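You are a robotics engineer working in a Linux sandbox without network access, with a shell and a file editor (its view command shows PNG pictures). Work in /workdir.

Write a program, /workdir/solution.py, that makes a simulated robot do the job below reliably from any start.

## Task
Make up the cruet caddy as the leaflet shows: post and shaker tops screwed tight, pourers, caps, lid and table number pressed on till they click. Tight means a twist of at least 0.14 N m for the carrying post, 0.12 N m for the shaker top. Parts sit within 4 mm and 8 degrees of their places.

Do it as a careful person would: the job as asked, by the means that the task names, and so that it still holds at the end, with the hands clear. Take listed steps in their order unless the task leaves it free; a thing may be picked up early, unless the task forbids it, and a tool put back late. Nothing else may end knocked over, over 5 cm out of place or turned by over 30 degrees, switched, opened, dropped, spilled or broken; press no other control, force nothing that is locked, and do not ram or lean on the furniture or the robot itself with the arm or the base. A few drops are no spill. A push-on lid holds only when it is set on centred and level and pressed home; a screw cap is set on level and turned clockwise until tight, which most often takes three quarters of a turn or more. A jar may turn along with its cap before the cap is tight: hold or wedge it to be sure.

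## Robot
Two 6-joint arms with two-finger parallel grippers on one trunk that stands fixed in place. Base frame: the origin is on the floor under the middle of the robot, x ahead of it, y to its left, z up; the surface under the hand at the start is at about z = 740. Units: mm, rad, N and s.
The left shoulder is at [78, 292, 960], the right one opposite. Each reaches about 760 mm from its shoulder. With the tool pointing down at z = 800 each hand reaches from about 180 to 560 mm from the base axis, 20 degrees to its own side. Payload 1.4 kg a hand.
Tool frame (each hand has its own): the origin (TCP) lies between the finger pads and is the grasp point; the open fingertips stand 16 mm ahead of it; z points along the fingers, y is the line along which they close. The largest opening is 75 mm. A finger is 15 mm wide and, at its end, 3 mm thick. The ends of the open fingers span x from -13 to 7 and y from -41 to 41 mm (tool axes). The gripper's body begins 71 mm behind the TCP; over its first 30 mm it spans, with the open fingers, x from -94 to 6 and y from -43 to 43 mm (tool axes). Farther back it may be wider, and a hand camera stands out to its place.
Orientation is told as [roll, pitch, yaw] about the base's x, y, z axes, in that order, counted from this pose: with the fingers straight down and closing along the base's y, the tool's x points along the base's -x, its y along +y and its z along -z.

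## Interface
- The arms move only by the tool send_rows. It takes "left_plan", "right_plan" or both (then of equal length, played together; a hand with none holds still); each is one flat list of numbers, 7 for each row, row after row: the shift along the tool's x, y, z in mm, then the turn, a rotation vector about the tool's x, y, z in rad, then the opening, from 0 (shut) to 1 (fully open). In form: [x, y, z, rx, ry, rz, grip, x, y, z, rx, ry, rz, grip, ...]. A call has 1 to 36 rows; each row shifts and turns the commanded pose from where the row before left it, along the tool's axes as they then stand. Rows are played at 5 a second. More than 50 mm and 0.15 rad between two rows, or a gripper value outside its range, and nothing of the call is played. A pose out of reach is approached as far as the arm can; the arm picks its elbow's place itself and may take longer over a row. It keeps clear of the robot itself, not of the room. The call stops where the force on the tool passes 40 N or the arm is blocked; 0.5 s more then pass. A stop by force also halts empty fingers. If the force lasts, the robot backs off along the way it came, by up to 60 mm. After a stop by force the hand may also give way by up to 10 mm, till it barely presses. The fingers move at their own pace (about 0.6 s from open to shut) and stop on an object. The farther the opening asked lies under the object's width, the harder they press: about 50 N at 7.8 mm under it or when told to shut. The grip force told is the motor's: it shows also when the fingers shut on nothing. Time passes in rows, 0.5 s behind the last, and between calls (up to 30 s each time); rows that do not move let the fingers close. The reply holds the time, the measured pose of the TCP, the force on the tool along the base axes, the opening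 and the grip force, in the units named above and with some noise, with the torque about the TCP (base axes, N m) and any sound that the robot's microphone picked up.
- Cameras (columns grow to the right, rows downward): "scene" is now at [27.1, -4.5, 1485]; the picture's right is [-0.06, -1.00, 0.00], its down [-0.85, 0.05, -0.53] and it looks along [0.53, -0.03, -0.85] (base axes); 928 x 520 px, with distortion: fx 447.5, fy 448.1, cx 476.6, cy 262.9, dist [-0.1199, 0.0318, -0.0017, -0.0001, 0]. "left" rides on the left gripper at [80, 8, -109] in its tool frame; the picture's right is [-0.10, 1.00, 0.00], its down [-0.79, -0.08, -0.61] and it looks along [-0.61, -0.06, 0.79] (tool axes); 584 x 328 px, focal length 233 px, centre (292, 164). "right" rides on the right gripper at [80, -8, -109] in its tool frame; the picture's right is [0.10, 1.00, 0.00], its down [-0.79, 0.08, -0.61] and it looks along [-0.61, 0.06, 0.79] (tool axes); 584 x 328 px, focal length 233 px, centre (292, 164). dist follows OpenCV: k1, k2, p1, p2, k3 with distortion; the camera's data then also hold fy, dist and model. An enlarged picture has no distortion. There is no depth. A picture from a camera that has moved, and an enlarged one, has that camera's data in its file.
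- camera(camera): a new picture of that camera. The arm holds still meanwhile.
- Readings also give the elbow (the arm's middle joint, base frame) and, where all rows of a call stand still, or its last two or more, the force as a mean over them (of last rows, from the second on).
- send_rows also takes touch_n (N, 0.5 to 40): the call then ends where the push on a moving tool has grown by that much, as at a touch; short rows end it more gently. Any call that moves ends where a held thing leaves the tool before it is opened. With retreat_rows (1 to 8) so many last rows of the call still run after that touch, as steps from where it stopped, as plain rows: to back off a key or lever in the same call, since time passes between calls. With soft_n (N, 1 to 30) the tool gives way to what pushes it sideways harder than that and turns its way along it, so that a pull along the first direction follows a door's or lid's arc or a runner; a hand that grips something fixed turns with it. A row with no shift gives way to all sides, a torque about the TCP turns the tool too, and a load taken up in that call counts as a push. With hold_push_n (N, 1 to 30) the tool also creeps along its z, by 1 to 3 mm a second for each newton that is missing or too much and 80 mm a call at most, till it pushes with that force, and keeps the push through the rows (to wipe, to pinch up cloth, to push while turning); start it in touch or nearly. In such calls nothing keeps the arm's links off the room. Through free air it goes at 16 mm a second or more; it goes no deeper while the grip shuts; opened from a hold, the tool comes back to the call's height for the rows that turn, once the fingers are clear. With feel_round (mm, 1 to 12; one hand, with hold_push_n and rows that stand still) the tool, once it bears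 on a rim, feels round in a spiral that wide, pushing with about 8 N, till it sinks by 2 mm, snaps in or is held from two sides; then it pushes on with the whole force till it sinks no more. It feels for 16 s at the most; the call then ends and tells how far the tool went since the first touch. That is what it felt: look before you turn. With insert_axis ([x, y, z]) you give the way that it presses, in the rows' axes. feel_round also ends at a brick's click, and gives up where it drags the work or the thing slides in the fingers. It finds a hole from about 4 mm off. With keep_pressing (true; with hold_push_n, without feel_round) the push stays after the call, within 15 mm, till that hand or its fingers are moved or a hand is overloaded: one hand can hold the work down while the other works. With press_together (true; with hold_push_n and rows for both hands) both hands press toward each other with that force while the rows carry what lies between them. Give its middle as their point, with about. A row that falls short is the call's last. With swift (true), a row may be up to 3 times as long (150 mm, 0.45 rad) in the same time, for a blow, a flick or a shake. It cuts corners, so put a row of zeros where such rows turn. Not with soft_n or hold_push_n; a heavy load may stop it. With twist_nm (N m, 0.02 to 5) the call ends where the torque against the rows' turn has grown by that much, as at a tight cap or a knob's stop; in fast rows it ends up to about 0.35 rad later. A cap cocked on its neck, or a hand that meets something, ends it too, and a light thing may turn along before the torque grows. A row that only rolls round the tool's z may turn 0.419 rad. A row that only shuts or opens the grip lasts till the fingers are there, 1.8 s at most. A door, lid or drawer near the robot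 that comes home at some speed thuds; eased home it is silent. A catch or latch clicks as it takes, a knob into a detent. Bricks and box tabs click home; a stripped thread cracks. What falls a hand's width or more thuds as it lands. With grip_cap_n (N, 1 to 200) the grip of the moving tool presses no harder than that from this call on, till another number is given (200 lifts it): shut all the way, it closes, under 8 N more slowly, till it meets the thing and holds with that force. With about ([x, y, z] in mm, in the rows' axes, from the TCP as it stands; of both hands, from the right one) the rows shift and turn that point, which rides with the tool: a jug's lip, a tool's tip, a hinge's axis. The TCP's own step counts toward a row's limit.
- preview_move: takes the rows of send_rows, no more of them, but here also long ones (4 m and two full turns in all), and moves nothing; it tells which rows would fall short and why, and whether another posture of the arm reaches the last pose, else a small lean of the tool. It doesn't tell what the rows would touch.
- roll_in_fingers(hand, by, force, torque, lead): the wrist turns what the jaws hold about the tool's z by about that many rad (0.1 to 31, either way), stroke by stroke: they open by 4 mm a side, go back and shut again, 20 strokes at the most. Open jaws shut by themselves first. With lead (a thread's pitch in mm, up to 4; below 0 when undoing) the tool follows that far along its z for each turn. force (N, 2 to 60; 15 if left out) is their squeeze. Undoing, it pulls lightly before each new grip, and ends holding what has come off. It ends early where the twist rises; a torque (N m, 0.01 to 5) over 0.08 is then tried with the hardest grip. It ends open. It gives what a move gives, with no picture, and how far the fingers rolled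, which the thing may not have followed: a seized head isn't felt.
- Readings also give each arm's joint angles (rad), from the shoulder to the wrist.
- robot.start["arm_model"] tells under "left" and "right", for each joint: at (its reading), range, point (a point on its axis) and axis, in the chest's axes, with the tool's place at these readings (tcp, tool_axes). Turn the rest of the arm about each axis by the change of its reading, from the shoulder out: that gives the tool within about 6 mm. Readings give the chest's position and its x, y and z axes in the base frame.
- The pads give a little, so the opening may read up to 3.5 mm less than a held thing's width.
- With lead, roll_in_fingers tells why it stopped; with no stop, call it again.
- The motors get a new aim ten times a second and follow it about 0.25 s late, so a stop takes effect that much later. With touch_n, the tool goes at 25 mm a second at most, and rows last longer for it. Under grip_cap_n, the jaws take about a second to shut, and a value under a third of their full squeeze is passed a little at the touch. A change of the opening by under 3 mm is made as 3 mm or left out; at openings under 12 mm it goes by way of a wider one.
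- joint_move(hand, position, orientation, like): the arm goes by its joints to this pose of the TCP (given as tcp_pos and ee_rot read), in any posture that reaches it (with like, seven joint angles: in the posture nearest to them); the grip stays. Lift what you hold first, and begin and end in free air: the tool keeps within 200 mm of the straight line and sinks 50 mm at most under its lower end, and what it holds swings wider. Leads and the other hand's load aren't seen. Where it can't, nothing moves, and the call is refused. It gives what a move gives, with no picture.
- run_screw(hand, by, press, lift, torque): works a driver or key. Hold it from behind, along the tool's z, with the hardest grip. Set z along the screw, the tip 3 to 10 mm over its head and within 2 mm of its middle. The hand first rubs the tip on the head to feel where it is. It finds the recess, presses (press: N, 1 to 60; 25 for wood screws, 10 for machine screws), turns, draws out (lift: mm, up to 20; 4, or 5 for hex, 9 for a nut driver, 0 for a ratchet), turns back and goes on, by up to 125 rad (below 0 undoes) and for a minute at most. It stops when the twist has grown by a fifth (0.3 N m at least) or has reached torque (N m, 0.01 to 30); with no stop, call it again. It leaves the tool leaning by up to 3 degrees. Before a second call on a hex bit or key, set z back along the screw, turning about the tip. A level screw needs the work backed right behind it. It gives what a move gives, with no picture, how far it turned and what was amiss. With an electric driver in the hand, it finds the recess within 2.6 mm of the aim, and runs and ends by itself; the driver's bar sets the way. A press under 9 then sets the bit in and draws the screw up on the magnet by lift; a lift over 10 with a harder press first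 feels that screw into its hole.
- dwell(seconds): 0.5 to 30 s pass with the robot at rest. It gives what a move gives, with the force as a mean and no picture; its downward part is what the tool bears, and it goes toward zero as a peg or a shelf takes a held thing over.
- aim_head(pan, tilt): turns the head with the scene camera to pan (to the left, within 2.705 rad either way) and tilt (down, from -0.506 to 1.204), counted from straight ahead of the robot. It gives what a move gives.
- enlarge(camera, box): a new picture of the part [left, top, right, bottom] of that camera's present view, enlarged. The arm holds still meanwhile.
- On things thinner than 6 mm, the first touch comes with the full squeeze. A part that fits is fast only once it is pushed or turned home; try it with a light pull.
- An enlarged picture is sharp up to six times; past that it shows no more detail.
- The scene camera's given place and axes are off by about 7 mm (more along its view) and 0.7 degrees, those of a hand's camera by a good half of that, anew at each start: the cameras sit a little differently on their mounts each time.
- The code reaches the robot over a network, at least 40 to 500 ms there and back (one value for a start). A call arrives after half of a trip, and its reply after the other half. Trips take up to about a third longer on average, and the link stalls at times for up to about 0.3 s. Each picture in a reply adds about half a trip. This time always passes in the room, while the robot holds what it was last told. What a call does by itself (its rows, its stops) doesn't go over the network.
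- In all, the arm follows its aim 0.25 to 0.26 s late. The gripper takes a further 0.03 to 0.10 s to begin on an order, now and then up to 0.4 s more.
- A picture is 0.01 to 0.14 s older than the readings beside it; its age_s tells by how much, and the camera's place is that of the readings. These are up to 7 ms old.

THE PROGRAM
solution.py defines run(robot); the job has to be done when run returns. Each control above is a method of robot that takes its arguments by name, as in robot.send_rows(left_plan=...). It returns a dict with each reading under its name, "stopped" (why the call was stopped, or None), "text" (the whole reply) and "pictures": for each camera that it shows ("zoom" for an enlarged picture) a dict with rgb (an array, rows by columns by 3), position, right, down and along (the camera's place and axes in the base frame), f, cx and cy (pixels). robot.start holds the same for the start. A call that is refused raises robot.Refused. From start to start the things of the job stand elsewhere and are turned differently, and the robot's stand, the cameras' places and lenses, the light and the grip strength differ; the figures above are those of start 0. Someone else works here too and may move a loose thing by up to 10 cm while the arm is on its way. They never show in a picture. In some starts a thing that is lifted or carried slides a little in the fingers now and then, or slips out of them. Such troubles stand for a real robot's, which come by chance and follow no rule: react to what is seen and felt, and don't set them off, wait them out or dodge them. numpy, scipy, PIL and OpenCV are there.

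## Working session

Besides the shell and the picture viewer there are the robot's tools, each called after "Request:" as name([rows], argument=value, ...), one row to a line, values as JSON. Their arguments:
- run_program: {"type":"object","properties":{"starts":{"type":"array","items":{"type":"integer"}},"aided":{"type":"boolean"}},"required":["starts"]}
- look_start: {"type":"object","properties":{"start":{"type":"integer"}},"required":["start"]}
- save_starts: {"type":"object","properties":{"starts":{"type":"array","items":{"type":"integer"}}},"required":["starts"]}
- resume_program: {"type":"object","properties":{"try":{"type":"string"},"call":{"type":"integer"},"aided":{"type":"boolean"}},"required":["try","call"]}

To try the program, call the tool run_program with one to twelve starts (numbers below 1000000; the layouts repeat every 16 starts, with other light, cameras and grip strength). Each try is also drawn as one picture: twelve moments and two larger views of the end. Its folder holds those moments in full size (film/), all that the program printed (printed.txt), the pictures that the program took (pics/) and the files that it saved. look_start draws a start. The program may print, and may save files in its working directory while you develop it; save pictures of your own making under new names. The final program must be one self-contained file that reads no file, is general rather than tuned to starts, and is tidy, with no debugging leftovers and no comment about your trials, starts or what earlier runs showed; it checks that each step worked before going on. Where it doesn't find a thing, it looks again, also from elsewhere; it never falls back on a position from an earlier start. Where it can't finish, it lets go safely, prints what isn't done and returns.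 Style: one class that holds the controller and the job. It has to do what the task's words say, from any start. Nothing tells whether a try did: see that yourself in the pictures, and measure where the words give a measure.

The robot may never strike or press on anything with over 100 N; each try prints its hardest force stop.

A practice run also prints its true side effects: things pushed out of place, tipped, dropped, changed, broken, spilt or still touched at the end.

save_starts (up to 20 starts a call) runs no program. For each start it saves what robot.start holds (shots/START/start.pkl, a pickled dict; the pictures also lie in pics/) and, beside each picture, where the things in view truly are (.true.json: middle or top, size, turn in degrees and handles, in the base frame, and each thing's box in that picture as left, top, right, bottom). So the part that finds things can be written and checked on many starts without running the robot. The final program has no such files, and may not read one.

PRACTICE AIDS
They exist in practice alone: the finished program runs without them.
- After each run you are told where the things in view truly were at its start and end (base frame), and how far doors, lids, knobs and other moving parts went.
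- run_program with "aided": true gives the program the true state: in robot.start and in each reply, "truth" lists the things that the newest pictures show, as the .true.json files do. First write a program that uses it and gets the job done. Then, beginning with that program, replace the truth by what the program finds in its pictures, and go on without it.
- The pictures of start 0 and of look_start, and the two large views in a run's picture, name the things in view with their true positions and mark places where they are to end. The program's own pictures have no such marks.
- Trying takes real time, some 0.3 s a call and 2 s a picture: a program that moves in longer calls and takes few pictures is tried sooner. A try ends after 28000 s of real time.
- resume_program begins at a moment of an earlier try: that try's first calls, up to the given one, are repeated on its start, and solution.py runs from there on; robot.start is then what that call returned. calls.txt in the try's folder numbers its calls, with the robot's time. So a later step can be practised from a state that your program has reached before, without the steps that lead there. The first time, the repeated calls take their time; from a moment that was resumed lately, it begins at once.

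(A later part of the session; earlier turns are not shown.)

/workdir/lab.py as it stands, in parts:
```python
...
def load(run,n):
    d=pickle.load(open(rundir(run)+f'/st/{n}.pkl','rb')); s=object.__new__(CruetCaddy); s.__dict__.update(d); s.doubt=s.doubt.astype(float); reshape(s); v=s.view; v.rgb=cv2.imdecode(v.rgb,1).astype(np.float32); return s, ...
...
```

Request:
run_program(starts=[114,119,120,121,122,123,124])

```text
start 114: the program ran to its end; ended at 2354 s after 1635 calls; force stops 0; side effects: none; picture: runs/066_start114/film.png
truly, at the start (base frame, mm): cruet caddy block middle [485.0, 183.0, 761.0], turned -114.0 degrees; ceramic oil cruet middle [729.0, 406.0, 796.0], turned -94.0 degrees; ceramic vinegar cruet middle [578.0, 400.0, 796.0], turned 150.0 degrees; salt shaker middle [691.0, 112.0, 771.0], turned 3.0 degrees; pepper shaker middle [502.0, 409.0, 771.0], turned -22.0 degrees; toothpick pot middle [373.0, 484.0, 774.0], turned 133.0 degrees; napkin pack middle [326.0, -41.0, 782.0], turned 35.0 degrees; tapas menu middle [605.0, -128.0, 806.0], turned -95.0 degrees; carrying post middle [595.0, -378.0, 818.0], turned -111.0 degrees; table number middle [329.0, -133.0, 752.0], turned 101.0 degrees; steel pourer middle [470.0, -128.0, 751.0], turned -69.0 degrees; pourer cap middle [388.0, -187.0, 747.0], turned -101.0 degrees; steel pourer middle [470.0, -332.0, 751.0], turned 89.0 degrees; pourer cap middle [712.0, -118.0, 747.0], turned 12.0 degrees; shaker top middle [675.0, 203.0, 749.0], turned -6.0 degrees; shaker top middle [315.0, 296.0, 749.0], turned -152.0 degrees
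truly, at the end (base frame, mm): cruet caddy block middle [443.0, 192.0, 761.0], turned -107.0 degrees; ceramic oil cruet middle [474.0, 262.0, 808.0], turned -140.0 degrees; ceramic vinegar cruet middle [431.0, 118.0, 808.0], turned 114.0 degrees; salt shaker middle [413.0, 280.0, 783.0], turned 33.0 degrees; pepper shaker middle [370.0, 137.0, 783.0], turned 83.0 degrees; toothpick pot middle [392.0, 206.0, 786.0], turned 149.0 degrees; napkin pack middle [519.0, 229.0, 794.0], turned 73.0 degrees; tapas menu middle [483.0, 118.0, 815.0], turned -107.0 degrees; carrying post middle [451.0, 190.0, 844.0], turned -47.0 degrees; table number middle [451.0, 190.0, 919.0], turned 149.0 degrees; steel pourer middle [431.0, 118.0, 878.0], turned -128.0 degrees; pourer cap middle [431.0, 118.0, 902.0], turned -128.0 degrees; steel pourer middle [474.0, 262.0, 878.0], turned 179.0 degrees; pourer cap middle [474.0, 262.0, 901.0], turned -165.0 degrees; shaker top middle [413.0, 280.0, 811.0], turned 19.0 degrees; shaker top middle [370.0, 137.0, 811.0], turned -37.0 degrees
salt: the salt slipped out of the fingers
The caddy is made up.

start 119: the program ran to its end; ended at 2071 s after 1537 calls; force stops 0; side effects: none; picture: runs/066_start119/film.png
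truly, at the start (base frame, mm): cruet caddy block middle [465.0, -190.0, 761.0], turned -90.0 degrees; ceramic oil cruet middle [340.0, -141.0, 796.0], turned -4.0 degrees; ceramic vinegar cruet middle [598.0, 36.0, 796.0], turned 100.0 degrees; salt shaker middle [529.0, 188.0, 771.0], turned 113.0 degrees; pepper shaker middle [494.0, 72.0, 771.0], turned -25.0 degrees; toothpick pot middle [600.0, -146.0, 774.0], turned -113.0 degrees; napkin pack middle [315.0, -398.0, 782.0], turned 60.0 degrees; tapas menu middle [583.0, -395.0, 806.0], turned -78.0 degrees; carrying post middle [457.0, -527.0, 818.0], turned -86.0 degrees; table number middle [299.0, -593.0, 752.0], turned 36.0 degrees; steel pourer middle [277.0, -496.0, 751.0], turned 50.0 degrees; pourer cap middle [507.0, -584.0, 747.0], turned -51.0 degrees; steel pourer middle [464.0, -662.0, 751.0], turned -13.0 degrees; pourer cap middle [611.0, -214.0, 747.0], turned -100.0 degrees; shaker top middle [264.0, -117.0, 749.0], turned -23.0 degrees; shaker top middle [679.0, 50.0, 749.0], turned -13.0 degrees
truly, at the end (base frame, mm): cruet caddy block middle [467.0, -189.0, 761.0], turned -90.0 degrees; ceramic oil cruet middle [476.0, -114.0, 808.0], turned 54.0 degrees; ceramic vinegar cruet middle [476.0, -263.0, 808.0], turned 116.0 degrees; salt shaker middle [413.0, -113.0, 783.0], turned 93.0 degrees; pepper shaker middle [414.0, -263.0, 783.0], turned -69.0 degrees; toothpick pot middle [414.0, -188.0, 786.0], turned -169.0 degrees; napkin pack middle [529.0, -130.0, 794.0], turned 90.0 degrees; tapas menu middle [528.0, -245.0, 814.0], turned 90.0 degrees; carrying post middle [475.0, -189.0, 844.0], turned -40.0 degrees; table number middle [475.0, -189.0, 919.0], turned 107.0 degrees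; steel pourer middle [476.0, -263.0, 878.0], turned -160.0 degrees; pourer cap middle [476.0, -114.0, 901.0], turned 125.0 degrees; steel pourer middle [476.0, -114.0, 878.0], turned 125.0 degrees; pourer cap middle [476.0, -263.0, 901.0], turned -122.0 degrees; shaker top middle [414.0, -263.0, 811.0], turned 129.0 degrees; shaker top middle [413.0, -113.0, 811.0], turned -71.0 degrees
The caddy is made up.

start 120: the program ran to its end; ended at 2554 s after 1655 calls; force stops 0; side effects: none; picture: runs/066_start120/film.png
truly, at the start (base frame, mm): cruet caddy block middle [528.0, 59.0, 761.0], turned -82.0 degrees; ceramic oil cruet middle [682.0, 136.0, 796.0], turned -145.0 degrees; ceramic vinegar cruet middle [555.0, 490.0, 796.0], turned 79.0 degrees; salt shaker middle [447.0, 471.0, 771.0], turned -145.0 degrees; pepper shaker middle [329.0, 265.0, 771.0], turned 127.0 degrees; toothpick pot middle [688.0, 317.0, 774.0], turned -129.0 degrees; napkin pack middle [504.0, -321.0, 782.0], turned -57.0 degrees; tapas menu middle [591.0, -145.0, 806.0], turned -87.0 degrees; carrying post middle [634.0, -359.0, 818.0], turned -77.0 degrees; table number middle [356.0, -173.0, 752.0], turned -32.0 degrees; steel pourer middle [386.0, -66.0, 751.0], turned 11.0 degrees; pourer cap middle [697.0, 6.0, 747.0], turned -180.0 degrees; steel pourer middle [339.0, -249.0, 751.0], turned 76.0 degrees; shaker top middle [365.0, 22.0, 749.0], turned -143.0 degrees; shaker top middle [643.0, 236.0, 749.0], turned 19.0 degrees; toothpick pot lid middle [433.0, 244.0, 755.0], turned 7.0 degrees
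truly, at the end (base frame, mm): cruet caddy block middle [496.0, 118.0, 761.0], turned -71.0 degrees; ceramic oil cruet middle [481.0, 192.0, 808.0], turned -97.0 degrees; ceramic vinegar cruet middle [530.0, 50.0, 808.0], turned 164.0 degrees; salt shaker middle [421.0, 172.0, 783.0], turned -64.0 degrees; pepper shaker middle [470.0, 31.0, 783.0], turned -44.0 degrees; toothpick pot middle [446.0, 101.0, 786.0], turned -170.0 degrees; napkin pack middle [536.0, 192.0, 794.0], turned 109.0 degrees; tapas menu middle [578.0, 83.0, 814.0], turned -71.0 degrees; carrying post middle [504.0, 120.0, 844.0], turned -32.0 degrees; table number middle [504.0, 120.0, 919.0], turned 7.0 degrees; steel pourer middle [481.0, 192.0, 878.0], turned -138.0 degrees; pourer cap middle [481.0, 192.0, 902.0], turned 34.0 degrees; steel pourer middle [530.0, 50.0, 878.0], turned -133.0 degrees; pourer cap middle [530.0, 50.0, 901.0], turned -127.0 degrees; shaker top middle [421.0, 172.0, 811.0], turned 75.0 degrees; shaker top middle [470.0, 31.0, 811.0], turned -14.0 degrees
The caddy is made up.

start 121: the program ran to its end; ended at 1311 s after 934 calls; force stops 0; side effects: cruet pourer0 is still touched; picture: runs/066_start121/film.png
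truly, at the start (base frame, mm): cruet caddy block middle [520.0, 241.0, 761.0], turned -174.0 degrees; ceramic oil cruet middle [516.0, 632.0, 796.0], turned 146.0 degrees; ceramic vinegar cruet middle [534.0, 441.0, 796.0], turned 150.0 degrees; salt shaker middle [211.0, 326.0, 771.0], turned -15.0 degrees; pepper shaker middle [328.0, 306.0, 771.0], turned -172.0 degrees; toothpick pot middle [319.0, 594.0, 774.0], turned -146.0 degrees; napkin pack middle [327.0, 218.0, 782.0], turned 173.0 degrees; tapas menu middle [575.0, 6.0, 806.0], turned -89.0 degrees; carrying post middle [458.0, -182.0, 818.0], turned -94.0 degrees; table number middle [264.0, -94.0, 752.0], turned 148.0 degrees; steel pourer middle [614.0, -265.0, 751.0], turned -130.0 degrees; pourer cap middle [338.0, -30.0, 747.0], turned -153.0 degrees; steel pourer middle [545.0, 111.0, 751.0], turned 162.0 degrees; pourer cap middle [460.0, 95.0, 747.0], turned -47.0 degrees; shaker top middle [398.0, 81.0, 749.0], turned 11.0 degrees; shaker top middle [444.0, 482.0, 749.0], turned 39.0 degrees
truly, at the end (base frame, mm): cruet caddy block middle [519.0, 240.0, 761.0], turned -174.0 degrees; ceramic oil cruet middle [594.0, 239.0, 808.0], turned -25.0 degrees; ceramic vinegar cruet middle [446.0, 224.0, 808.0], turned 130.0 degrees; salt shaker middle [211.0, 326.0, 771.0], turned -15.0 degrees; pepper shaker middle [328.0, 306.0, 771.0], turned -172.0 degrees; toothpick pot middle [319.0, 594.0, 774.0], turned -146.0 degrees; napkin pack middle [583.0, 186.0, 794.0], turned -174.0 degrees; tapas menu middle [469.0, 174.0, 814.0], turned 5.0 degrees; carrying post middle [520.0, 232.0, 844.0], turned -55.0 degrees; table number middle [520.0, 232.0, 919.0], turned -128.0 degrees; steel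 pourer middle [145.0, -565.0, 1002.0], turned 123.0 degrees; pourer cap middle [338.0, -30.0, 747.0], turned -153.0 degrees; steel pourer middle [545.0, 111.0, 751.0], turned 162.0 degrees; pourer cap middle [460.0, 95.0, 747.0], turned -47.0 degrees; shaker top middle [398.0, 81.0, 749.0], turned 11.0 degrees; shaker top middle [444.0, 482.0, 749.0], turned 39.0 degrees
 free approach for the right arm
no free approach for the right arm
no free approach for the right arm
pourer 1: no hand can bring the pourer 1 to its place
pourer 1: no hand can bring the pourer 1 to its place
no free approach for the right arm
no free approach for the right arm
no free approach for the right arm
pourer 1: no hand can bring the pourer 1 to its place
pourer 1: no hand can bring the pourer 1 to its place
no free approach for the right arm
no free approach for the right arm
no free approach for the right arm
no free approach for the right arm
no free approach for the right arm
no free approach for the right arm
no free approach for the right arm
no free approach for the right arm
no free approach for the right arm
no free approach for the right arm
no free approach for the right arm
no free approach for the right arm
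no free approach for the right arm
no free approach for the right arm
no free approach for the right arm
no free approach for the right arm
no free approach for the right arm
no free approach for the right arm
no free approach for the right arm
no free approach for the right arm
no free approach for the right arm
no free approach for the right arm
no free approach for the right arm
no free approach for the right arm
no free approach for the right arm
no free approach for the right arm
no free approach for the right arm
no free approach for the right arm
no free approach for the right arm
no free approach for the right arm
no free approach for the right arm
no free approach for the right arm
no free approach for the right arm
no free approach for the right arm
no free approach for the right arm
no free approach for the right arm
no free approach for the right arm
no free approach for the right arm
no free approach for the right arm
no free approach for the right arm
no free approach for the right arm
no free approach for the right arm
no free approach for the right arm
no free approach for the right arm
no free approach for the right arm
no free approach for the right arm
no free approach for the right arm
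no free approach for the right arm
no free approach for the right arm
no free approach for the right arm
no free approach for the right arm
no free approach for the right arm
no free approach for the right arm
no free approach for the right arm
no free approach for the right arm
no free approach for the right arm
no free approach for the right arm
Not done: pourer 1, pourer 2, cap 1, cap 2, salt, pot, pepper, top 1, top 2, lid

start 122: the program ran to its end; ended at 2420 s after 1886 calls; force stops 4, the hardest at 40 N; side effects: cruet pourer1 is still touched; picture: runs/066_start122/film.png
truly, at the start (base frame, mm): cruet caddy block middle [556.0, 156.0, 761.0], turned -86.0 degrees; ceramic oil cruet middle [342.0, 207.0, 796.0], turned 112.0 degrees; ceramic vinegar cruet middle [501.0, 407.0, 796.0], turned 120.0 degrees; salt shaker middle [386.0, 386.0, 771.0], turned -127.0 degrees; pepper shaker middle [459.0, 607.0, 771.0], turned 117.0 degrees; toothpick pot middle [505.0, 509.0, 774.0], turned -149.0 degrees; napkin pack middle [431.0, -140.0, 782.0], turned 40.0 degrees; tapas menu middle [594.0, -45.0, 806.0], turned -81.0 degrees; carrying post middle [567.0, -256.0, 818.0], turned -87.0 degrees; table number middle [292.0, -214.0, 752.0], turned 79.0 degrees; steel pourer middle [477.0, -63.0, 751.0], turned -178.0 degrees; pourer cap middle [714.0, -316.0, 747.0], turned 24.0 degrees; steel pourer middle [670.0, -96.0, 751.0], turned -174.0 degrees; pourer cap middle [412.0, 108.0, 747.0], turned -27.0 degrees; shaker top middle [365.0, 483.0, 749.0], turned -166.0 degrees; shaker top middle [620.0, 352.0, 749.0], turned 90.0 degrees
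truly, at the end (base frame, mm): cruet caddy block middle [528.0, 139.0, 761.0], turned -82.0 degrees; ceramic oil cruet middle [527.0, 213.0, 808.0], turned 144.0 degrees; ceramic vinegar cruet middle [546.0, 66.0, 808.0], turned 72.0 degrees; salt shaker middle [386.0, 386.0, 771.0], turned -127.0 degrees; pepper shaker middle [459.0, 607.0, 771.0], turned 117.0 degrees; toothpick pot middle [505.0, 509.0, 774.0], turned -149.0 degrees; napkin pack middle [582.0, 203.0, 794.0], turned 98.0 degrees; tapas menu middle [597.0, 88.0, 814.0], turned -83.0 degrees; carrying post middle [536.0, 140.0, 844.0], turned -52.0 degrees; table number middle [536.0, 140.0, 919.0], turned 127.0 degrees; steel pourer middle [527.0, 213.0, 878.0], turned 98.0 degrees; pourer cap middle [714.0, -316.0, 747.0], turned 24.0 degrees; steel pourer middle [124.0, -524.0, 1003.0], turned 146.0 degrees; pourer cap middle [412.0, 108.0, 747.0], turned -27.0 degrees; shaker top middle [365.0, 483.0, 749.0], turned -166.0 degrees; shaker top middle [620.0, 352.0, 749.0], turned 90.0 degrees
s place
no free approach for the right arm
no free approach for the right arm
no free approach for the right arm
pourer 2: no hand can bring the pourer 2 to its place
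pourer 2: no hand can bring the pourer 2 to its place
no free approach for the right arm
no free approach for the right arm
no free approach for the right arm
pourer 2: no hand can bring the pourer 2 to its place
pourer 2: no hand can bring the pourer 2 to its place
no free approach for the right arm
no free approach for the right arm
no free approach for the right arm
no free approach for the right arm
no free approach for the right arm
no free approach for the right arm
no free approach for the right arm
no free approach for the right arm
no free approach for the right arm
no free approach for the right arm
no free approach for the right arm
no free approach for the right arm
no free approach for the right arm
no free approach for the right arm
no free approach for the right arm
no free approach for the right arm
no free approach for the right arm
no free approach for the right arm
no free approach for the right arm
no free approach for the right arm
no free approach for the right arm
no free approach for the right arm
no free approach for the right arm
no free approach for the right arm
no free approach for the right arm
no free approach for the right arm
no free approach for the right arm
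no free approach for the right arm
no free approach for the right arm
no free approach for the right arm
no free approach for the right arm
no free approach for the right arm
no free approach for the right arm
no free approach for the right arm
no free approach for the right arm
no free approach for the right arm
no free approach for the right arm
no free approach for the right arm
no free approach for the right arm
no free approach for the right arm
no free approach for the right arm
no free approach for the right arm
no free approach for the right arm
no free approach for the right arm
no free approach for the right arm
no free approach for the right arm
no free approach for the right arm
no free approach for the right arm
no free approach for the right arm
no free approach for the right arm
no free approach for the right arm
no free approach for the right arm
no free approach for the right arm
no free approach for the right arm
no free approach for the right arm
no free approach for the right arm
no free approach for the right arm
Not done: pourer 2, cap 1, cap 2, salt, pot, pepper, top 1, top 2, lid

start 123: the program ran to its end; ended at 2258 s after 1502 calls; force stops 0; side effects: none; picture: runs/066_start123/film.png
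truly, at the start (base frame, mm): cruet caddy block middle [450.0, 56.0, 761.0], turned -19.0 degrees; ceramic oil cruet middle [636.0, 137.0, 796.0], turned -8.0 degrees; ceramic vinegar cruet middle [638.0, 33.0, 796.0], turned -3.0 degrees; salt shaker middle [485.0, 250.0, 771.0], turned -77.0 degrees; pepper shaker middle [553.0, 493.0, 771.0], turned -117.0 degrees; toothpick pot middle [672.0, 288.0, 774.0], turned -39.0 degrees; napkin pack middle [437.0, -154.0, 782.0], turned 133.0 degrees; tapas menu middle [610.0, -142.0, 806.0], turned -111.0 degrees; carrying post middle [587.0, -391.0, 818.0], turned -91.0 degrees; table number middle [493.0, -411.0, 752.0], turned -90.0 degrees; steel pourer middle [322.0, -386.0, 751.0], turned -164.0 degrees; pourer cap middle [665.0, -59.0, 747.0], turned 13.0 degrees; steel pourer middle [321.0, -250.0, 751.0], turned -152.0 degrees; pourer cap middle [681.0, -215.0, 747.0], turned -42.0 degrees; shaker top middle [549.0, 351.0, 749.0], turned 163.0 degrees; shaker top middle [359.0, 360.0, 749.0], turned 122.0 degrees
truly, at the end (base frame, mm): cruet caddy block middle [451.0, 57.0, 761.0], turned -19.0 degrees; ceramic oil cruet middle [384.0, 90.0, 808.0], turned 50.0 degrees; ceramic vinegar cruet middle [526.0, 41.0, 808.0], turned 60.0 degrees; salt shaker middle [361.0, 33.0, 783.0], turned 146.0 degrees; pepper shaker middle [503.0, -17.0, 783.0], turned -67.0 degrees; toothpick pot middle [434.0, 7.0, 786.0], turned 9.0 degrees; napkin pack middle [417.0, 132.0, 794.0], turned 161.0 degrees; tapas menu middle [527.0, 95.0, 814.0], turned 160.0 degrees; carrying post middle [453.0, 65.0, 844.0], turned -39.0 degrees; table number middle [453.0, 65.0, 919.0], turned -38.0 degrees; steel pourer middle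 [526.0, 41.0, 878.0], turned -120.0 degrees; pourer cap middle [384.0, 90.0, 902.0], turned -114.0 degrees; steel pourer middle [384.0, 90.0, 878.0], turned -167.0 degrees; pourer cap middle [526.0, 41.0, 901.0], turned -153.0 degrees; shaker top middle [503.0, -17.0, 811.0], turned 101.0 degrees; shaker top middle [361.0, 33.0, 811.0], turned -18.0 degrees
The caddy is made up.

start 124: the program ran to its end; ended at 2081 s after 1598 calls; force stops 0; side effects: none; picture: runs/066_start124/film.png
truly, at the start (base frame, mm): cruet caddy block middle [386.0, -91.0, 761.0], turned 110.0 degrees; ceramic oil cruet middle [437.0, 281.0, 796.0], turned -160.0 degrees; ceramic vinegar cruet middle [347.0, 216.0, 796.0], turned -118.0 degrees; salt shaker middle [583.0, 170.0, 771.0], turned -165.0 degrees; pepper shaker middle [547.0, 321.0, 771.0], turned 32.0 degrees; toothpick pot middle [623.0, 111.0, 774.0], turned -173.0 degrees; napkin pack middle [266.0, -444.0, 782.0], turned 156.0 degrees; tapas menu middle [592.0, -224.0, 806.0], turned -100.0 degrees; carrying post middle [504.0, -434.0, 818.0], turned -80.0 degrees; table number middle [271.0, -333.0, 752.0], turned 89.0 degrees; steel pourer middle [641.0, -25.0, 751.0], turned -123.0 degrees; pourer cap middle [681.0, -340.0, 747.0], turned -144.0 degrees; steel pourer middle [632.0, -100.0, 751.0], turned -132.0 degrees; pourer cap middle [636.0, -313.0, 747.0], turned 56.0 degrees; shaker top middle [469.0, 116.0, 749.0], turned -147.0 degrees; shaker top middle [440.0, 461.0, 749.0], turned -58.0 degrees
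truly, at the end (base frame, mm): cruet caddy block middle [385.0, -93.0, 761.0], turned 110.0 degrees; ceramic oil cruet middle [403.0, -166.0, 808.0], turned 165.0 degrees; ceramic vinegar cruet middle [352.0, -26.0, 808.0], turned -40.0 degrees; salt shaker middle [460.0, -145.0, 783.0], turned 104.0 degrees; pepper shaker middle [410.0, -5.0, 783.0], turned -111.0 degrees; toothpick pot middle [435.0, -76.0, 786.0], turned 98.0 degrees; napkin pack middle [347.0, -166.0, 794.0], turned 110.0 degrees; tapas menu middle [308.0, -60.0, 814.0], turned 110.0 degrees; carrying post middle [377.0, -95.0, 844.0], turned -30.0 degrees; table number middle [377.0, -95.0, 919.0], turned -61.0 degrees; steel pourer middle [352.0, -26.0, 878.0], turned 139.0 degrees; pourer cap middle [403.0, -166.0, 901.0], turned -87.0 degrees; steel pourer middle [403.0, -166.0, 878.0], turned -79.0 degrees; pourer cap middle [352.0, -26.0, 901.0], turned -154.0 degrees; shaker top middle [460.0, -145.0, 811.0], turned 135.0 degrees; shaker top middle [410.0, -5.0, 811.0], turned -144.0 degrees
cap 1: the cap 1 is not where it was
The caddy is made up.
```

```bash
cd /workdir; for i in 121 122; do echo == $i; uniq -c runs/066_start$i/printed.txt | head -24; done; sed -n 166,174p src/h_plan.py; sed -n 40,90p src/e_grasp.py;  sed -n 104,140p src/e_grasp.py
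```

```text
== 121
      2 pourer 1: no hand can bring the pourer 1 to its place
      3 no free approach for the right arm
      2 pourer 1: no hand can bring the pourer 1 to its place
      3 no free approach for the right arm
      2 pourer 1: no hand can bring the pourer 1 to its place
      3 no free approach for the right arm
      2 pourer 1: no hand can bring the pourer 1 to its place
      3 no free approach for the right arm
      2 pourer 1: no hand can bring the pourer 1 to its place
     57 no free approach for the right arm
      1 no hand can bring the pourer 1 to its place
      3 no free approach for the right arm
      1 no hand can bring the pourer 1 to its place
      3 no free approach for the right arm
      1 no hand can bring the pourer 1 to its place
      3 no free approach for the right arm
      2 pourer 1: no hand can bring the pourer 1 to its place
      3 no free approach for the right arm
      2 pourer 1: no hand can bring the pourer 1 to its place
      3 no free approach for the right arm
      2 pourer 1: no hand can bring the pourer 1 to its place
      3 no free approach for the right arm
      2 pourer 1: no hand can bring the pourer 1 to its place
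      3 no free approach for the right arm
== 122
      1 pourer 2: the right arm did not get where it was going
      1 the vinegar does not sit in its place
      1 pourer 2: the pourer 2 is not where it was
      1 the pourer 2 does not sit in its place
      1 pourer 2: the pourer 2 is not where it was
      1 pourer 2: no hand can bring the pourer 2 to its place
      3 no free approach for the right arm
      2 pourer 2: no hand can bring the pourer 2 to its place
      3 no free approach for the right arm
      2 pourer 2: no hand can bring the pourer 2 to its place
      3 no free approach for the right arm
      2 pourer 2: no hand can bring the pourer 2 to its place
     57 no free approach for the right arm
      1 no hand can bring the pourer 2 to its place
      3 no free approach for the right arm
      1 no hand can bring the pourer 2 to its place
      3 no free approach for the right arm
      1 no hand can bring the pourer 2 to its place
      3 no free approach for the right arm
      2 pourer 2: no hand can bring the pourer 2 to its place
      3 no free approach for the right arm
      2 pourer 2: no hand can bring the pourer 2 to its place
      3 no free approach for the right arm
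      2 pourer 2: no hand can bring the pourer 2 to its place
        if moves[0].cost > 6:
            moves.append((self.best_handover if thing.kind == "menu" else self.best_stopover)(thing, holds, scene))
        return min(moves, key=lambda move: move.cost)

    def is_free_to_slide(self, thing, slide):
        balls, others = shape_balls(thing.shape), [other for other in self.things.values() if other is not thing]
        centres = carry(thing.pose, balls[:, :3]) + np.linspace(0, 1, 12)[:, None, None] * slide
        gaps = gap_to(others, centres, balls[:, 3])
        return gaps.min() > min(gaps[0] - 1.5, 3)

def sound_grasps(kind, grasps, costs):
    """Those of the grasps, with their costs, in which only the pads touch the part."""
    grasps, part = np.array(grasps), Record(pose=np.eye(4), shape=SHAPES[kind])
    sound = gap_to([part], hand_balls(grasps, girth(part.shape, grasps)), HAND_BALLS[:, 3]) > -2.5
    return grasps[sound], np.array(costs)[sound]


def standing_grasps(kind):
    grasps, costs = [], []
    for (height, depth, cost), tilt in product(GRIPS[kind], (0, 10, 20, 30, 40, 48, 54, 60, 68, 76, -15, -30)):
        if height > np.hypot(depth, 6.5):
            grasps.append(shift(height * Z) @ leaning_tool(tilt * DEG) @ shift((depth - FINGERTIP) * Z))
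            costs.append((tilt / 35) ** 2 + cost)
    return sound_grasps(kind, grasps, costs)


def pressing_poses(height):
    """Tool poses with the fingertips' lowest edge at a height on a part's axis, that edge's middle, and their costs."""
    tilts = np.array([0, 10, 20, 30, 38, 46, 54, -10, -20]) * DEG
    edges = np.outer(6 * np.sign(tilts), X) + FINGERTIP * Z
    return shift(height * Z) @ leaning_tool(tilts) @ shift(-edges), edges, (tilts / 0.4) ** 2


def flat_grasps(kind):
    grasps, costs = [], []
    for (height, depth, cost), tilt, along in product(GRIPS[kind], (0, 15, 30, 45, 60, 75, 88, -15, -30, -45, -60),
                                                      (0, -15, -33, 15, 33)):
        if along * tilt <= 0 and (cost == 0 or abs(along) == 33 or tilt == 0):
            grip = shift([along, 0, height]) @ leaning_tool(tilt * DEG) @ shift((depth - FINGERTIP) * Z)
            grasps += [grip, turn(Z, np.pi) @ grip]
            costs += [(tilt / 45) ** 2 + (along / 28) ** 2 + cost] * 2
    return sound_grasps(kind, grasps, costs)


def lying_grasps(thing):
    """Grasps from above, with the fingertips just off the table and short of the part's underside."""
    radius = thing.shape.rim[:, 0].max()
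    rise = min(radius - 1.5 - 2 * (radius > 10), 10)
    tilts = np.array([0, 10, 20, 30, 40, 46, 50, 53, -10, -20, -28, -34]) * DEG
    grasps, costs = [], []
    for (height, _, cost), tilt, end in product(GRIPS[thing.kind], tilts, (0, np.pi)):
        down = np.array([np.sin(tilt), 0, np.cos(tilt)])
        corner = np.array([6.25 * np.clip(tilt / 0.5, -1, 1), 0, FINGERTIP])
        pinch = corner - (rise - (6.25 * abs(down[0]) - corner[0] * down[0])) * down
        facing = shift(carry(thing.pose, height * Z)) @ turn(Z, heading(thing.pose[:3, 2]) + end)
        grasps.append(inverse(thing.pose) @ facing @ leaning_tool(tilt) @ shift(-pinch))
        costs.append((tilt / 0.7) ** 2 + cost)
    return sound_grasps(thing.kind, grasps, costs)


    if thing.shape.height < 35 and way_of(thing.pose) != LYING:
        centres[:, 2] = TABLE + thing.shape.height - radius
    return centres, radius


def first_touch(tools, thing, way):
    """How far the shut hand goes along a way till it meets a thing's thickest piece, and how squarely (0 to 1)."""
    centres, radius = thickest(thing)
    offsets = (centres[:, None] - hand_balls(tools, 0.0)[:, None]).reshape(len(tools), -1, 3)
    sums, along = np.tile(HAND_BALLS[:, 3] + radius, len(centres)), offsets @ way
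    depths = np.sqrt(np.maximum(sums ** 2 + along ** 2 - np.sum(offsets ** 2, -1), 0)) * (along > 0)
    runs = np.where(depths > 0, along - depths, 99)
    return runs.min(1), (depths / sums)[np.arange(len(tools)), runs.argmin(1)]


def grasp_choices(thing):
    """A resting thing's grasps and their costs; for each, the poses from which closing leads to it, and theirs.

    A standing turned part is the same from all sides. Other things turn a little to meet the pads.
    """
    if is_turned(thing) and way_of(thing.pose) != LYING:
        grasps, costs = standing_grasps(thing.kind)
        grasps = grasps if is_upright(thing) else end_for_end(thing.shape) @ grasps
        return grasps, costs, SPINS[None] @ grasps[:, None], np.zeros((len(grasps), len(SPINS)))
    if is_turned(thing):
        grasps, costs = lying_grasps(thing)
        skews = np.array([0, 12, -12, 22, -22, 32, -32, 42, -42]) * DEG
        middles = shift(carry(grasps, PINCH) * Z)[:, None]
        picks = middles @ turn(thing.pose[2, :3], skews) @ inverse(middles) @ grasps[:, None]
        return grasps, costs, picks, np.tile((skews / 0.22) ** 2, (len(grasps), 1))
    grasps, costs = flat_grasps(thing.kind)
    skews = np.array([0, 7, -7, 13, -13, 20, -20]) * DEG
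    picks = grasps[:, None] @ shift(PINCH) @ turn(X, skews) @ shift(-PINCH)
    leans = np.outer(np.hypot(grasps[:, 0, 0], grasps[:, 1, 0]), skews)
    return grasps, costs, picks, np.where(np.abs(leans) < 14 * DEG, (leans / 0.1) ** 2 + (skews / 0.22) ** 2, np.inf)
```

```bash
cd /workdir && python3 - <<'E'
import cv2,numpy as np,glob
rows=[]
for i,N in ((121,18),(122,18)):
    d=f'/workdir/runs/066_start{i}'
    T={int(l.split()[0]):float(l.split()[1]) for l in open(d+'/calls.txt')}
    print(i,open(d+'/calls.txt').read().split('\n')[-60::4])
    fs=sorted(glob.glob(d+'/pics/*_zoom.png'),key=lambda f:int(f.split('/')[-1].split('_')[0]))
    import json
    fs=[f for f in fs if json.load(open(f[:-3]+'json'))['position'][2]<1300]
    ims=[]
    for f in fs[-N:]:
        n=int(f.split('/')[-1].split('_')[0]); im=cv2.resize(cv2.imread(f),(260,146)); cv2.putText(im,f'{i}:{n} {T[n]:.0f}s',(3,14),0,.5,(0,255,255)); ims.append(im)
    rows+=[np.hstack(ims[k:k+6]) for k in range(0,N,6)]
cv2.imwrite('/workdir/tmp/a.png',np.vstack(rows))
E
```

```text
121 ['876 1223.9 s enlarge', '880 1230.1 s dwell', '884 1234.8 s send_rows', '888 1239.7 s send_rows', '892 1244.7 s send_rows', '896 1250.1 s enlarge', '900 1256.5 s dwell', '904 1261.2 s send_rows', '908 1267.8 s send_rows', '912 1274.2 s send_rows', '916 1280.9 s send_rows', '920 1287.4 s send_rows', '924 1294.2 s send_rows', '928 1301.1 s send_rows', '932 1307.7 s send_rows']
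122 ['1828 2341.7 s send_rows', '1832 2346.2 s send_rows', '1836 2351.3 s enlarge', '1840 2357.2 s dwell', '1844 2361.5 s send_rows', '1848 2365.9 s send_rows', '1852 2370.5 s send_rows', '1856 2375.5 s enlarge', '1860 2381.1 s send_rows', '1864 2387.1 s send_rows', '1868 2393.1 s send_rows', '1872 2399.1 s send_rows', '1876 2405.1 s send_rows', '1880 2411.0 s send_rows', '1884 2417.0 s send_rows']
```

View /workdir/tmp/a.png

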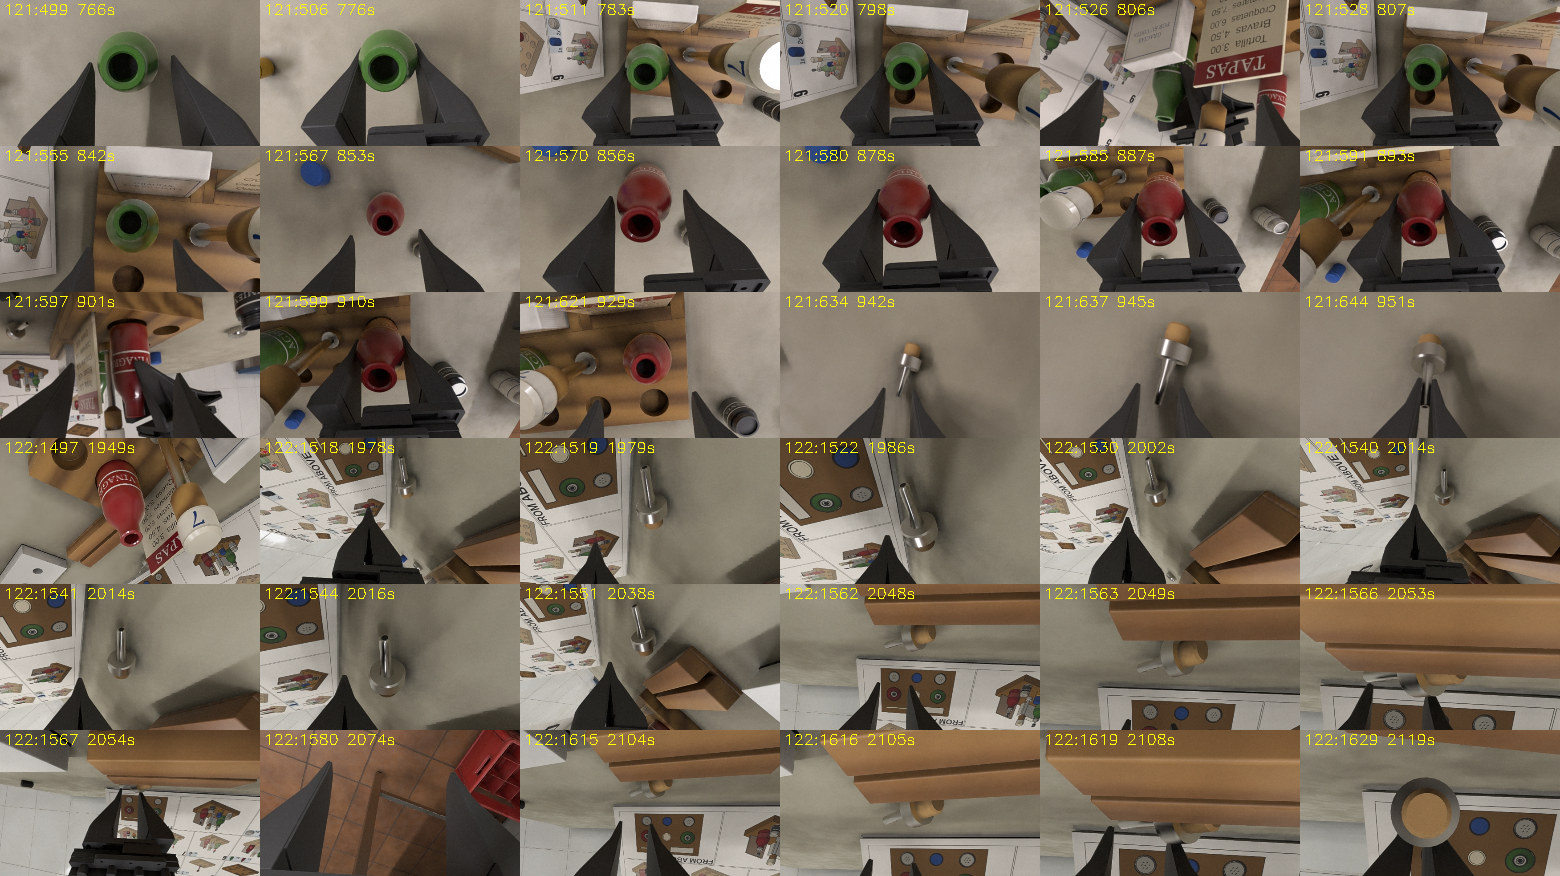

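```bash
cd /workdir && awk '$1>560 && $1<700{printf "%s:%d:%s ", $1,$2,substr($4,1,4)}' runs/066_start121/calls.txt; echo; cat feas.py | head -50
```

```text
561:847:send 562:848:send 563:849:send 564:850:send 565:851:send 566:851:send 567:852:send 568:853:send 569:854:send 570:855:send 571:859:send 572:860:dwel 573:860:came 574:861:enla 575:861:enla 576:869:send 577:876:send 578:876:enla 579:877:enla 580:877:enla 581:877:enla 582:878:enla 583:885:send 584:886:dwel 585:886:came 586:887:enla 587:888:send 588:889:dwel 589:890:enla 590:892:send 591:893:send 592:894:send 593:895:send 594:897:send 595:899:dwel 596:899:enla 597:901:send 598:908:send 599:909:send 600:910:send 601:911:dwel 602:911:enla 603:912:enla 604:912:enla 605:912:enla 606:913:enla 607:915:send 608:917:send 609:919:send 610:921:dwel 611:921:enla 612:922:enla 613:922:enla 614:922:enla 615:923:enla 616:925:send 617:926:send 618:927:send 619:928:dwel 620:928:enla 621:929:enla 622:929:enla 623:929:enla 624:930:enla 625:932:send 626:934:send 627:935:send 628:937:dwel 629:938:enla 630:938:enla 631:938:enla 632:939:enla 633:939:enla 634:942:send 635:942:send 636:943:send 637:945:dwel 638:945:enla 639:945:enla 640:946:enla 641:946:enla 642:946:enla 643:949:send 644:950:send 645:952:send 646:954:dwel 647:954:enla 648:955:enla 649:955:enla 650:955:enla 651:956:enla 652:958:send 653:959:send 654:960:send 655:961:dwel 656:961:enla 657:962:enla 658:962:enla 659:962:enla 660:963:enla 661:965:send 662:967:send 663:969:send 664:971:dwel 665:971:enla 666:971:enla 667:972:enla 668:972:enla 669:972:enla 670:975:send 671:975:send 672:976:send 673:978:dwel 674:978:enla 675:978:enla 676:979:enla 677:979:enla 678:979:enla 679:981:send 680:983:send 681:985:send 682:987:dwel 683:987:enla 684:988:send 685:990:send 686:992:send 687:994:send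 688:995:send 689:997:send 690:998:enla 691:998:enla 692:999:enla 693:999:enla 694:999:enla 695:1000:enla 696:1001:send 697:1003:send 698:1005:send 699:1007:dwel 
from lay import *
from mock import Mock
LID={2:(749,254),14:(560,210)}
def world(i,cls=CruetCaddy):
    c=cls(Mock(i)); T=truth(i)
    if 'lid' not in T: T['lid']=mk('lid',shift([*LID[i],740] if i in LID else lid(i)))
    if i==1: T['pourer 1'].pose=shift([490,-362,0])@turn(Z,np.pi)@resting('pourer',True)
    for n,t in T.items(): c.put(n,t.pose,spread(.1,.1))
    c.put('leaflet',shift([740 if i not in(0,2) else 790,c.things['block'].pose[1,3]-20,0])@turn(Z,-1.48)@resting('leaflet'),spread(1,1)); c.reading_for=lambda h,t,r=1:t
    y=[t.pose[1,3] for t in c.things.values()]; c.span=(min(y),max(y))
    return c
if __name__=='__main__':
  for i in map(int,sys.argv[1:]):
    c=world(i); o=[]; t0=time.time(); done=[]
    for n in sum(STEPS,()):
        if n not in c.things: continue
        S=c.foresee(done,c.things); m=c.best_move(n,S); done.append(n)
        if m.cost>9:
            t=S[n]; H=c.holds(t,S); 
            o.append(f"{n}:{m.cost:.0f}{getattr(m,'to','-')[0]}(pick {' '.join(f'{h[0]}{v[2][0]:.0f}' for h,v in H.items())})".replace('inf','-'))
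    print(i,f'{time.time()-t0:.0f}s',' '.join(o),flush=True)
```

```bash
cd /workdir && python3 - <<'E'
import cv2,numpy as np,glob,json
ims=[]
for i,lo,hi in ((121,632,652),(122,1616,1634)):
    d=f'/workdir/runs/066_start{i}'
    fs=sorted(glob.glob(d+'/pics/*.png'),key=lambda f:int(f.split('/')[-1].split('_')[0]))
    k=[]
    for f in fs:
        n=int(f.split('/')[-1].split('_')[0]); j=json.load(open(f[:-3]+'json'))
        if lo<=n<=hi and j['position'][2]<1300 and j['position'][1]<50:
            im=cv2.resize(cv2.imread(f),(390,219)); cv2.putText(im,f'{i}:{n}',(3,14),0,.5,(0,255,255)); k.append(im); print(i,n,f[-9:],np.round(j['position']),np.round(j['along'],2),np.round(j['right'],2),round(j['f']))
    k=k[-8:]; ims+=k+[k[0]*0]*(8-len(k))
cv2.imwrite('/workdir/tmp/a.png',np.vstack([np.hstack(ims[k:k+4]) for k in range(0,16,4)]))
E
cat lay.py | head -40; grep -n "def may_rock" -A6 src/*.py | cut -d- -f3-; grep -n "def clearance" -A14 src/d_arm.py; grep -n "def girth" -A16 src/e_grasp.py
```

```text
121 633 right.png [ 596. -262.  911.] [-0.01 -0.2  -0.98] [ 0.93 -0.37  0.06] 233
121 634 _zoom.png [ 596. -262.  911.] [-0.01 -0.2  -0.98] [ 0.93 -0.37  0.06] 387
121 637 _zoom.png [ 598. -257.  901.] [-0.01 -0.2  -0.98] [ 0.92 -0.38  0.07] 556
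121 644 _zoom.png [ 601. -253.  916.] [-0.03 -0.19 -0.98] [ 0.92 -0.39  0.05] 557
122 1616 _zoom.png [522. -48. 819.] [ 0.96 -0.28 -0.04] [0.28 0.96 0.02] 516
122 1619 _zoom.png [535. -72. 786.] [ 0.99 -0.16 -0.02] [0.16 0.99 0.02] 733
122 1629 _zoom.png [537. -74. 795.] [ 0.99 -0.17 -0.01] [0.17 0.99 0.02] 719
from dev import *
import json
KIND={'cruet caddy block':'block','ceramic oil cruet':'oil','ceramic vinegar cruet':'vinegar','salt shaker':'salt','pepper shaker':'pepper','toothpick pot':'pot','napkin pack':'napkins','tapas menu':'menu','carrying post':'post','table number':'number','steel pourer':'pourer','pourer cap':'cap','shaker top':'top','toothpick pot lid':'lid'}
def mk(kind,pose,name=None): return Record(name=name or kind,kind=kind,shape=SHAPES[kind],pose=pose,spread=spread([1,1,0],[0,0,.5]))
def from_truth(TT):
    T={}
    for t in TT:
        if t['name'] not in KIND: continue
        k=KIND[t['name']]; S=SHAPES[k]; c=np.array(t['centre']); R=turn(Z,t['yaw']*DEG)
        if t['tilt']>45: P=shift(c)@R@turn(Y,np.pi/2)@shift(-S.height/2*Z)
        else: P=shift([*c[:2],t['foot_top_z'][0]])@R
        n=k if k not in('pourer','cap','top') else k+(' 1' if k+' 1' not in T else ' 2')
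        T[n]=mk(k,P,n)
    if 'post' in T: T['stand']=mk('stand',T['post'].pose@shift([-55,0,-4]))
    if 'menu' in T: T['holder']=mk('holder',T['menu'].pose@shift([0,0,-4]))
    return T
def truth(i):
    T={}
    for c in ['scene','left','right']:
        for t in json.load(open(f'/workdir/shots/{i}/pics/000_{c}.true.json'))['things']: T[(t['name'],tuple(t['centre']))]=t
    return from_truth(T.values())
def lid(i):
    p=pickle.load(open(f'/workdir/shots/{i}/start.pkl','rb'))['pictures']['scene']; a=p['rgb'].astype(float)
    m=(a[...,2]>1.8*a[...,0])&(a[...,2]>1.4*a[...,1])&(a[...,2]>70); n,l,st,c=cv2.connectedComponentsWithStats(m.astype(np.uint8)); k=1+st[1:,4].argmax()
    u=cv2.undistortPoints(c[k][None,None],np.array([[p['f'],0,p['cx']],[0,p['fy'],p['cy']],[0,0,1]]),p['dist'])[0,0]*p['f']+[p['cx'],p['cy']]
    return on_level(mkview(p),u,756)-16*Z
src/e_grasp.py:12:def may_rock(thing):
    """Whether a load may sit askew between the pads: a flat one, or a pourer that is held by its short collar."""
    return not is_turned(thing) or thing.kind == "pourer" and thing.gripped > 18


def is_upright(thing):
    return thing.pose[2, 2] > 0.8
231:def clearance(side, tools, openings, things):
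232-    """The gap from an arm to the things and the table; the fingertips may come close to the table."""
233-    centres, radii = arm_balls(side, tools, openings)
234-    above_table = centres[..., 2] - radii - TABLE + np.where(radii < 4, 10, 0)
235-    return np.minimum(gap_to(things, centres, radii), above_table.min(-1))
236-
237-
238-def way_length(start, end):
239-    step = step_between(start, end)
240-    return np.linalg.norm(step[..., :3], axis=-1) + 150 * np.linalg.norm(step[..., 3:], axis=-1)
241-
242-
243-def straight(start, end):
244-    shares = np.linspace(0, 1, int(way_length(start, end) / 8) + 2)
245-    return nudged(start, np.outer(shares, step_between(start, end)))
31:def girth(shape, grasps):
32-    """How wide a part is between the pads."""
33-    if not len(shape.cones):
34-        return np.full(grasps.shape[:-2], np.ptp(shape.rim[:, 1]))
35-    r0, z0, r1, z1 = shape.cones.T
36-    heights = np.clip(carry(grasps, PINCH)[..., 2:], 0, shape.height)
37-    near = (np.maximum(z0, z1) > heights - 3) & (np.minimum(z0, z1) < heights + 3)
38-    return 2 * np.where(near, np.maximum(r0, r1), 0).max(-1)
39-
40-
41-def sound_grasps(kind, grasps, costs):
42-    """Those of the grasps, with their costs, in which only the pads touch the part."""
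43-    grasps, part = np.array(grasps), Record(pose=np.eye(4), shape=SHAPES[kind])
44-    sound = gap_to([part], hand_balls(grasps, girth(part.shape, grasps)), HAND_BALLS[:, 3]) > -2.5
45-    return grasps[sound], np.array(costs)[sound]
46-
47-
```

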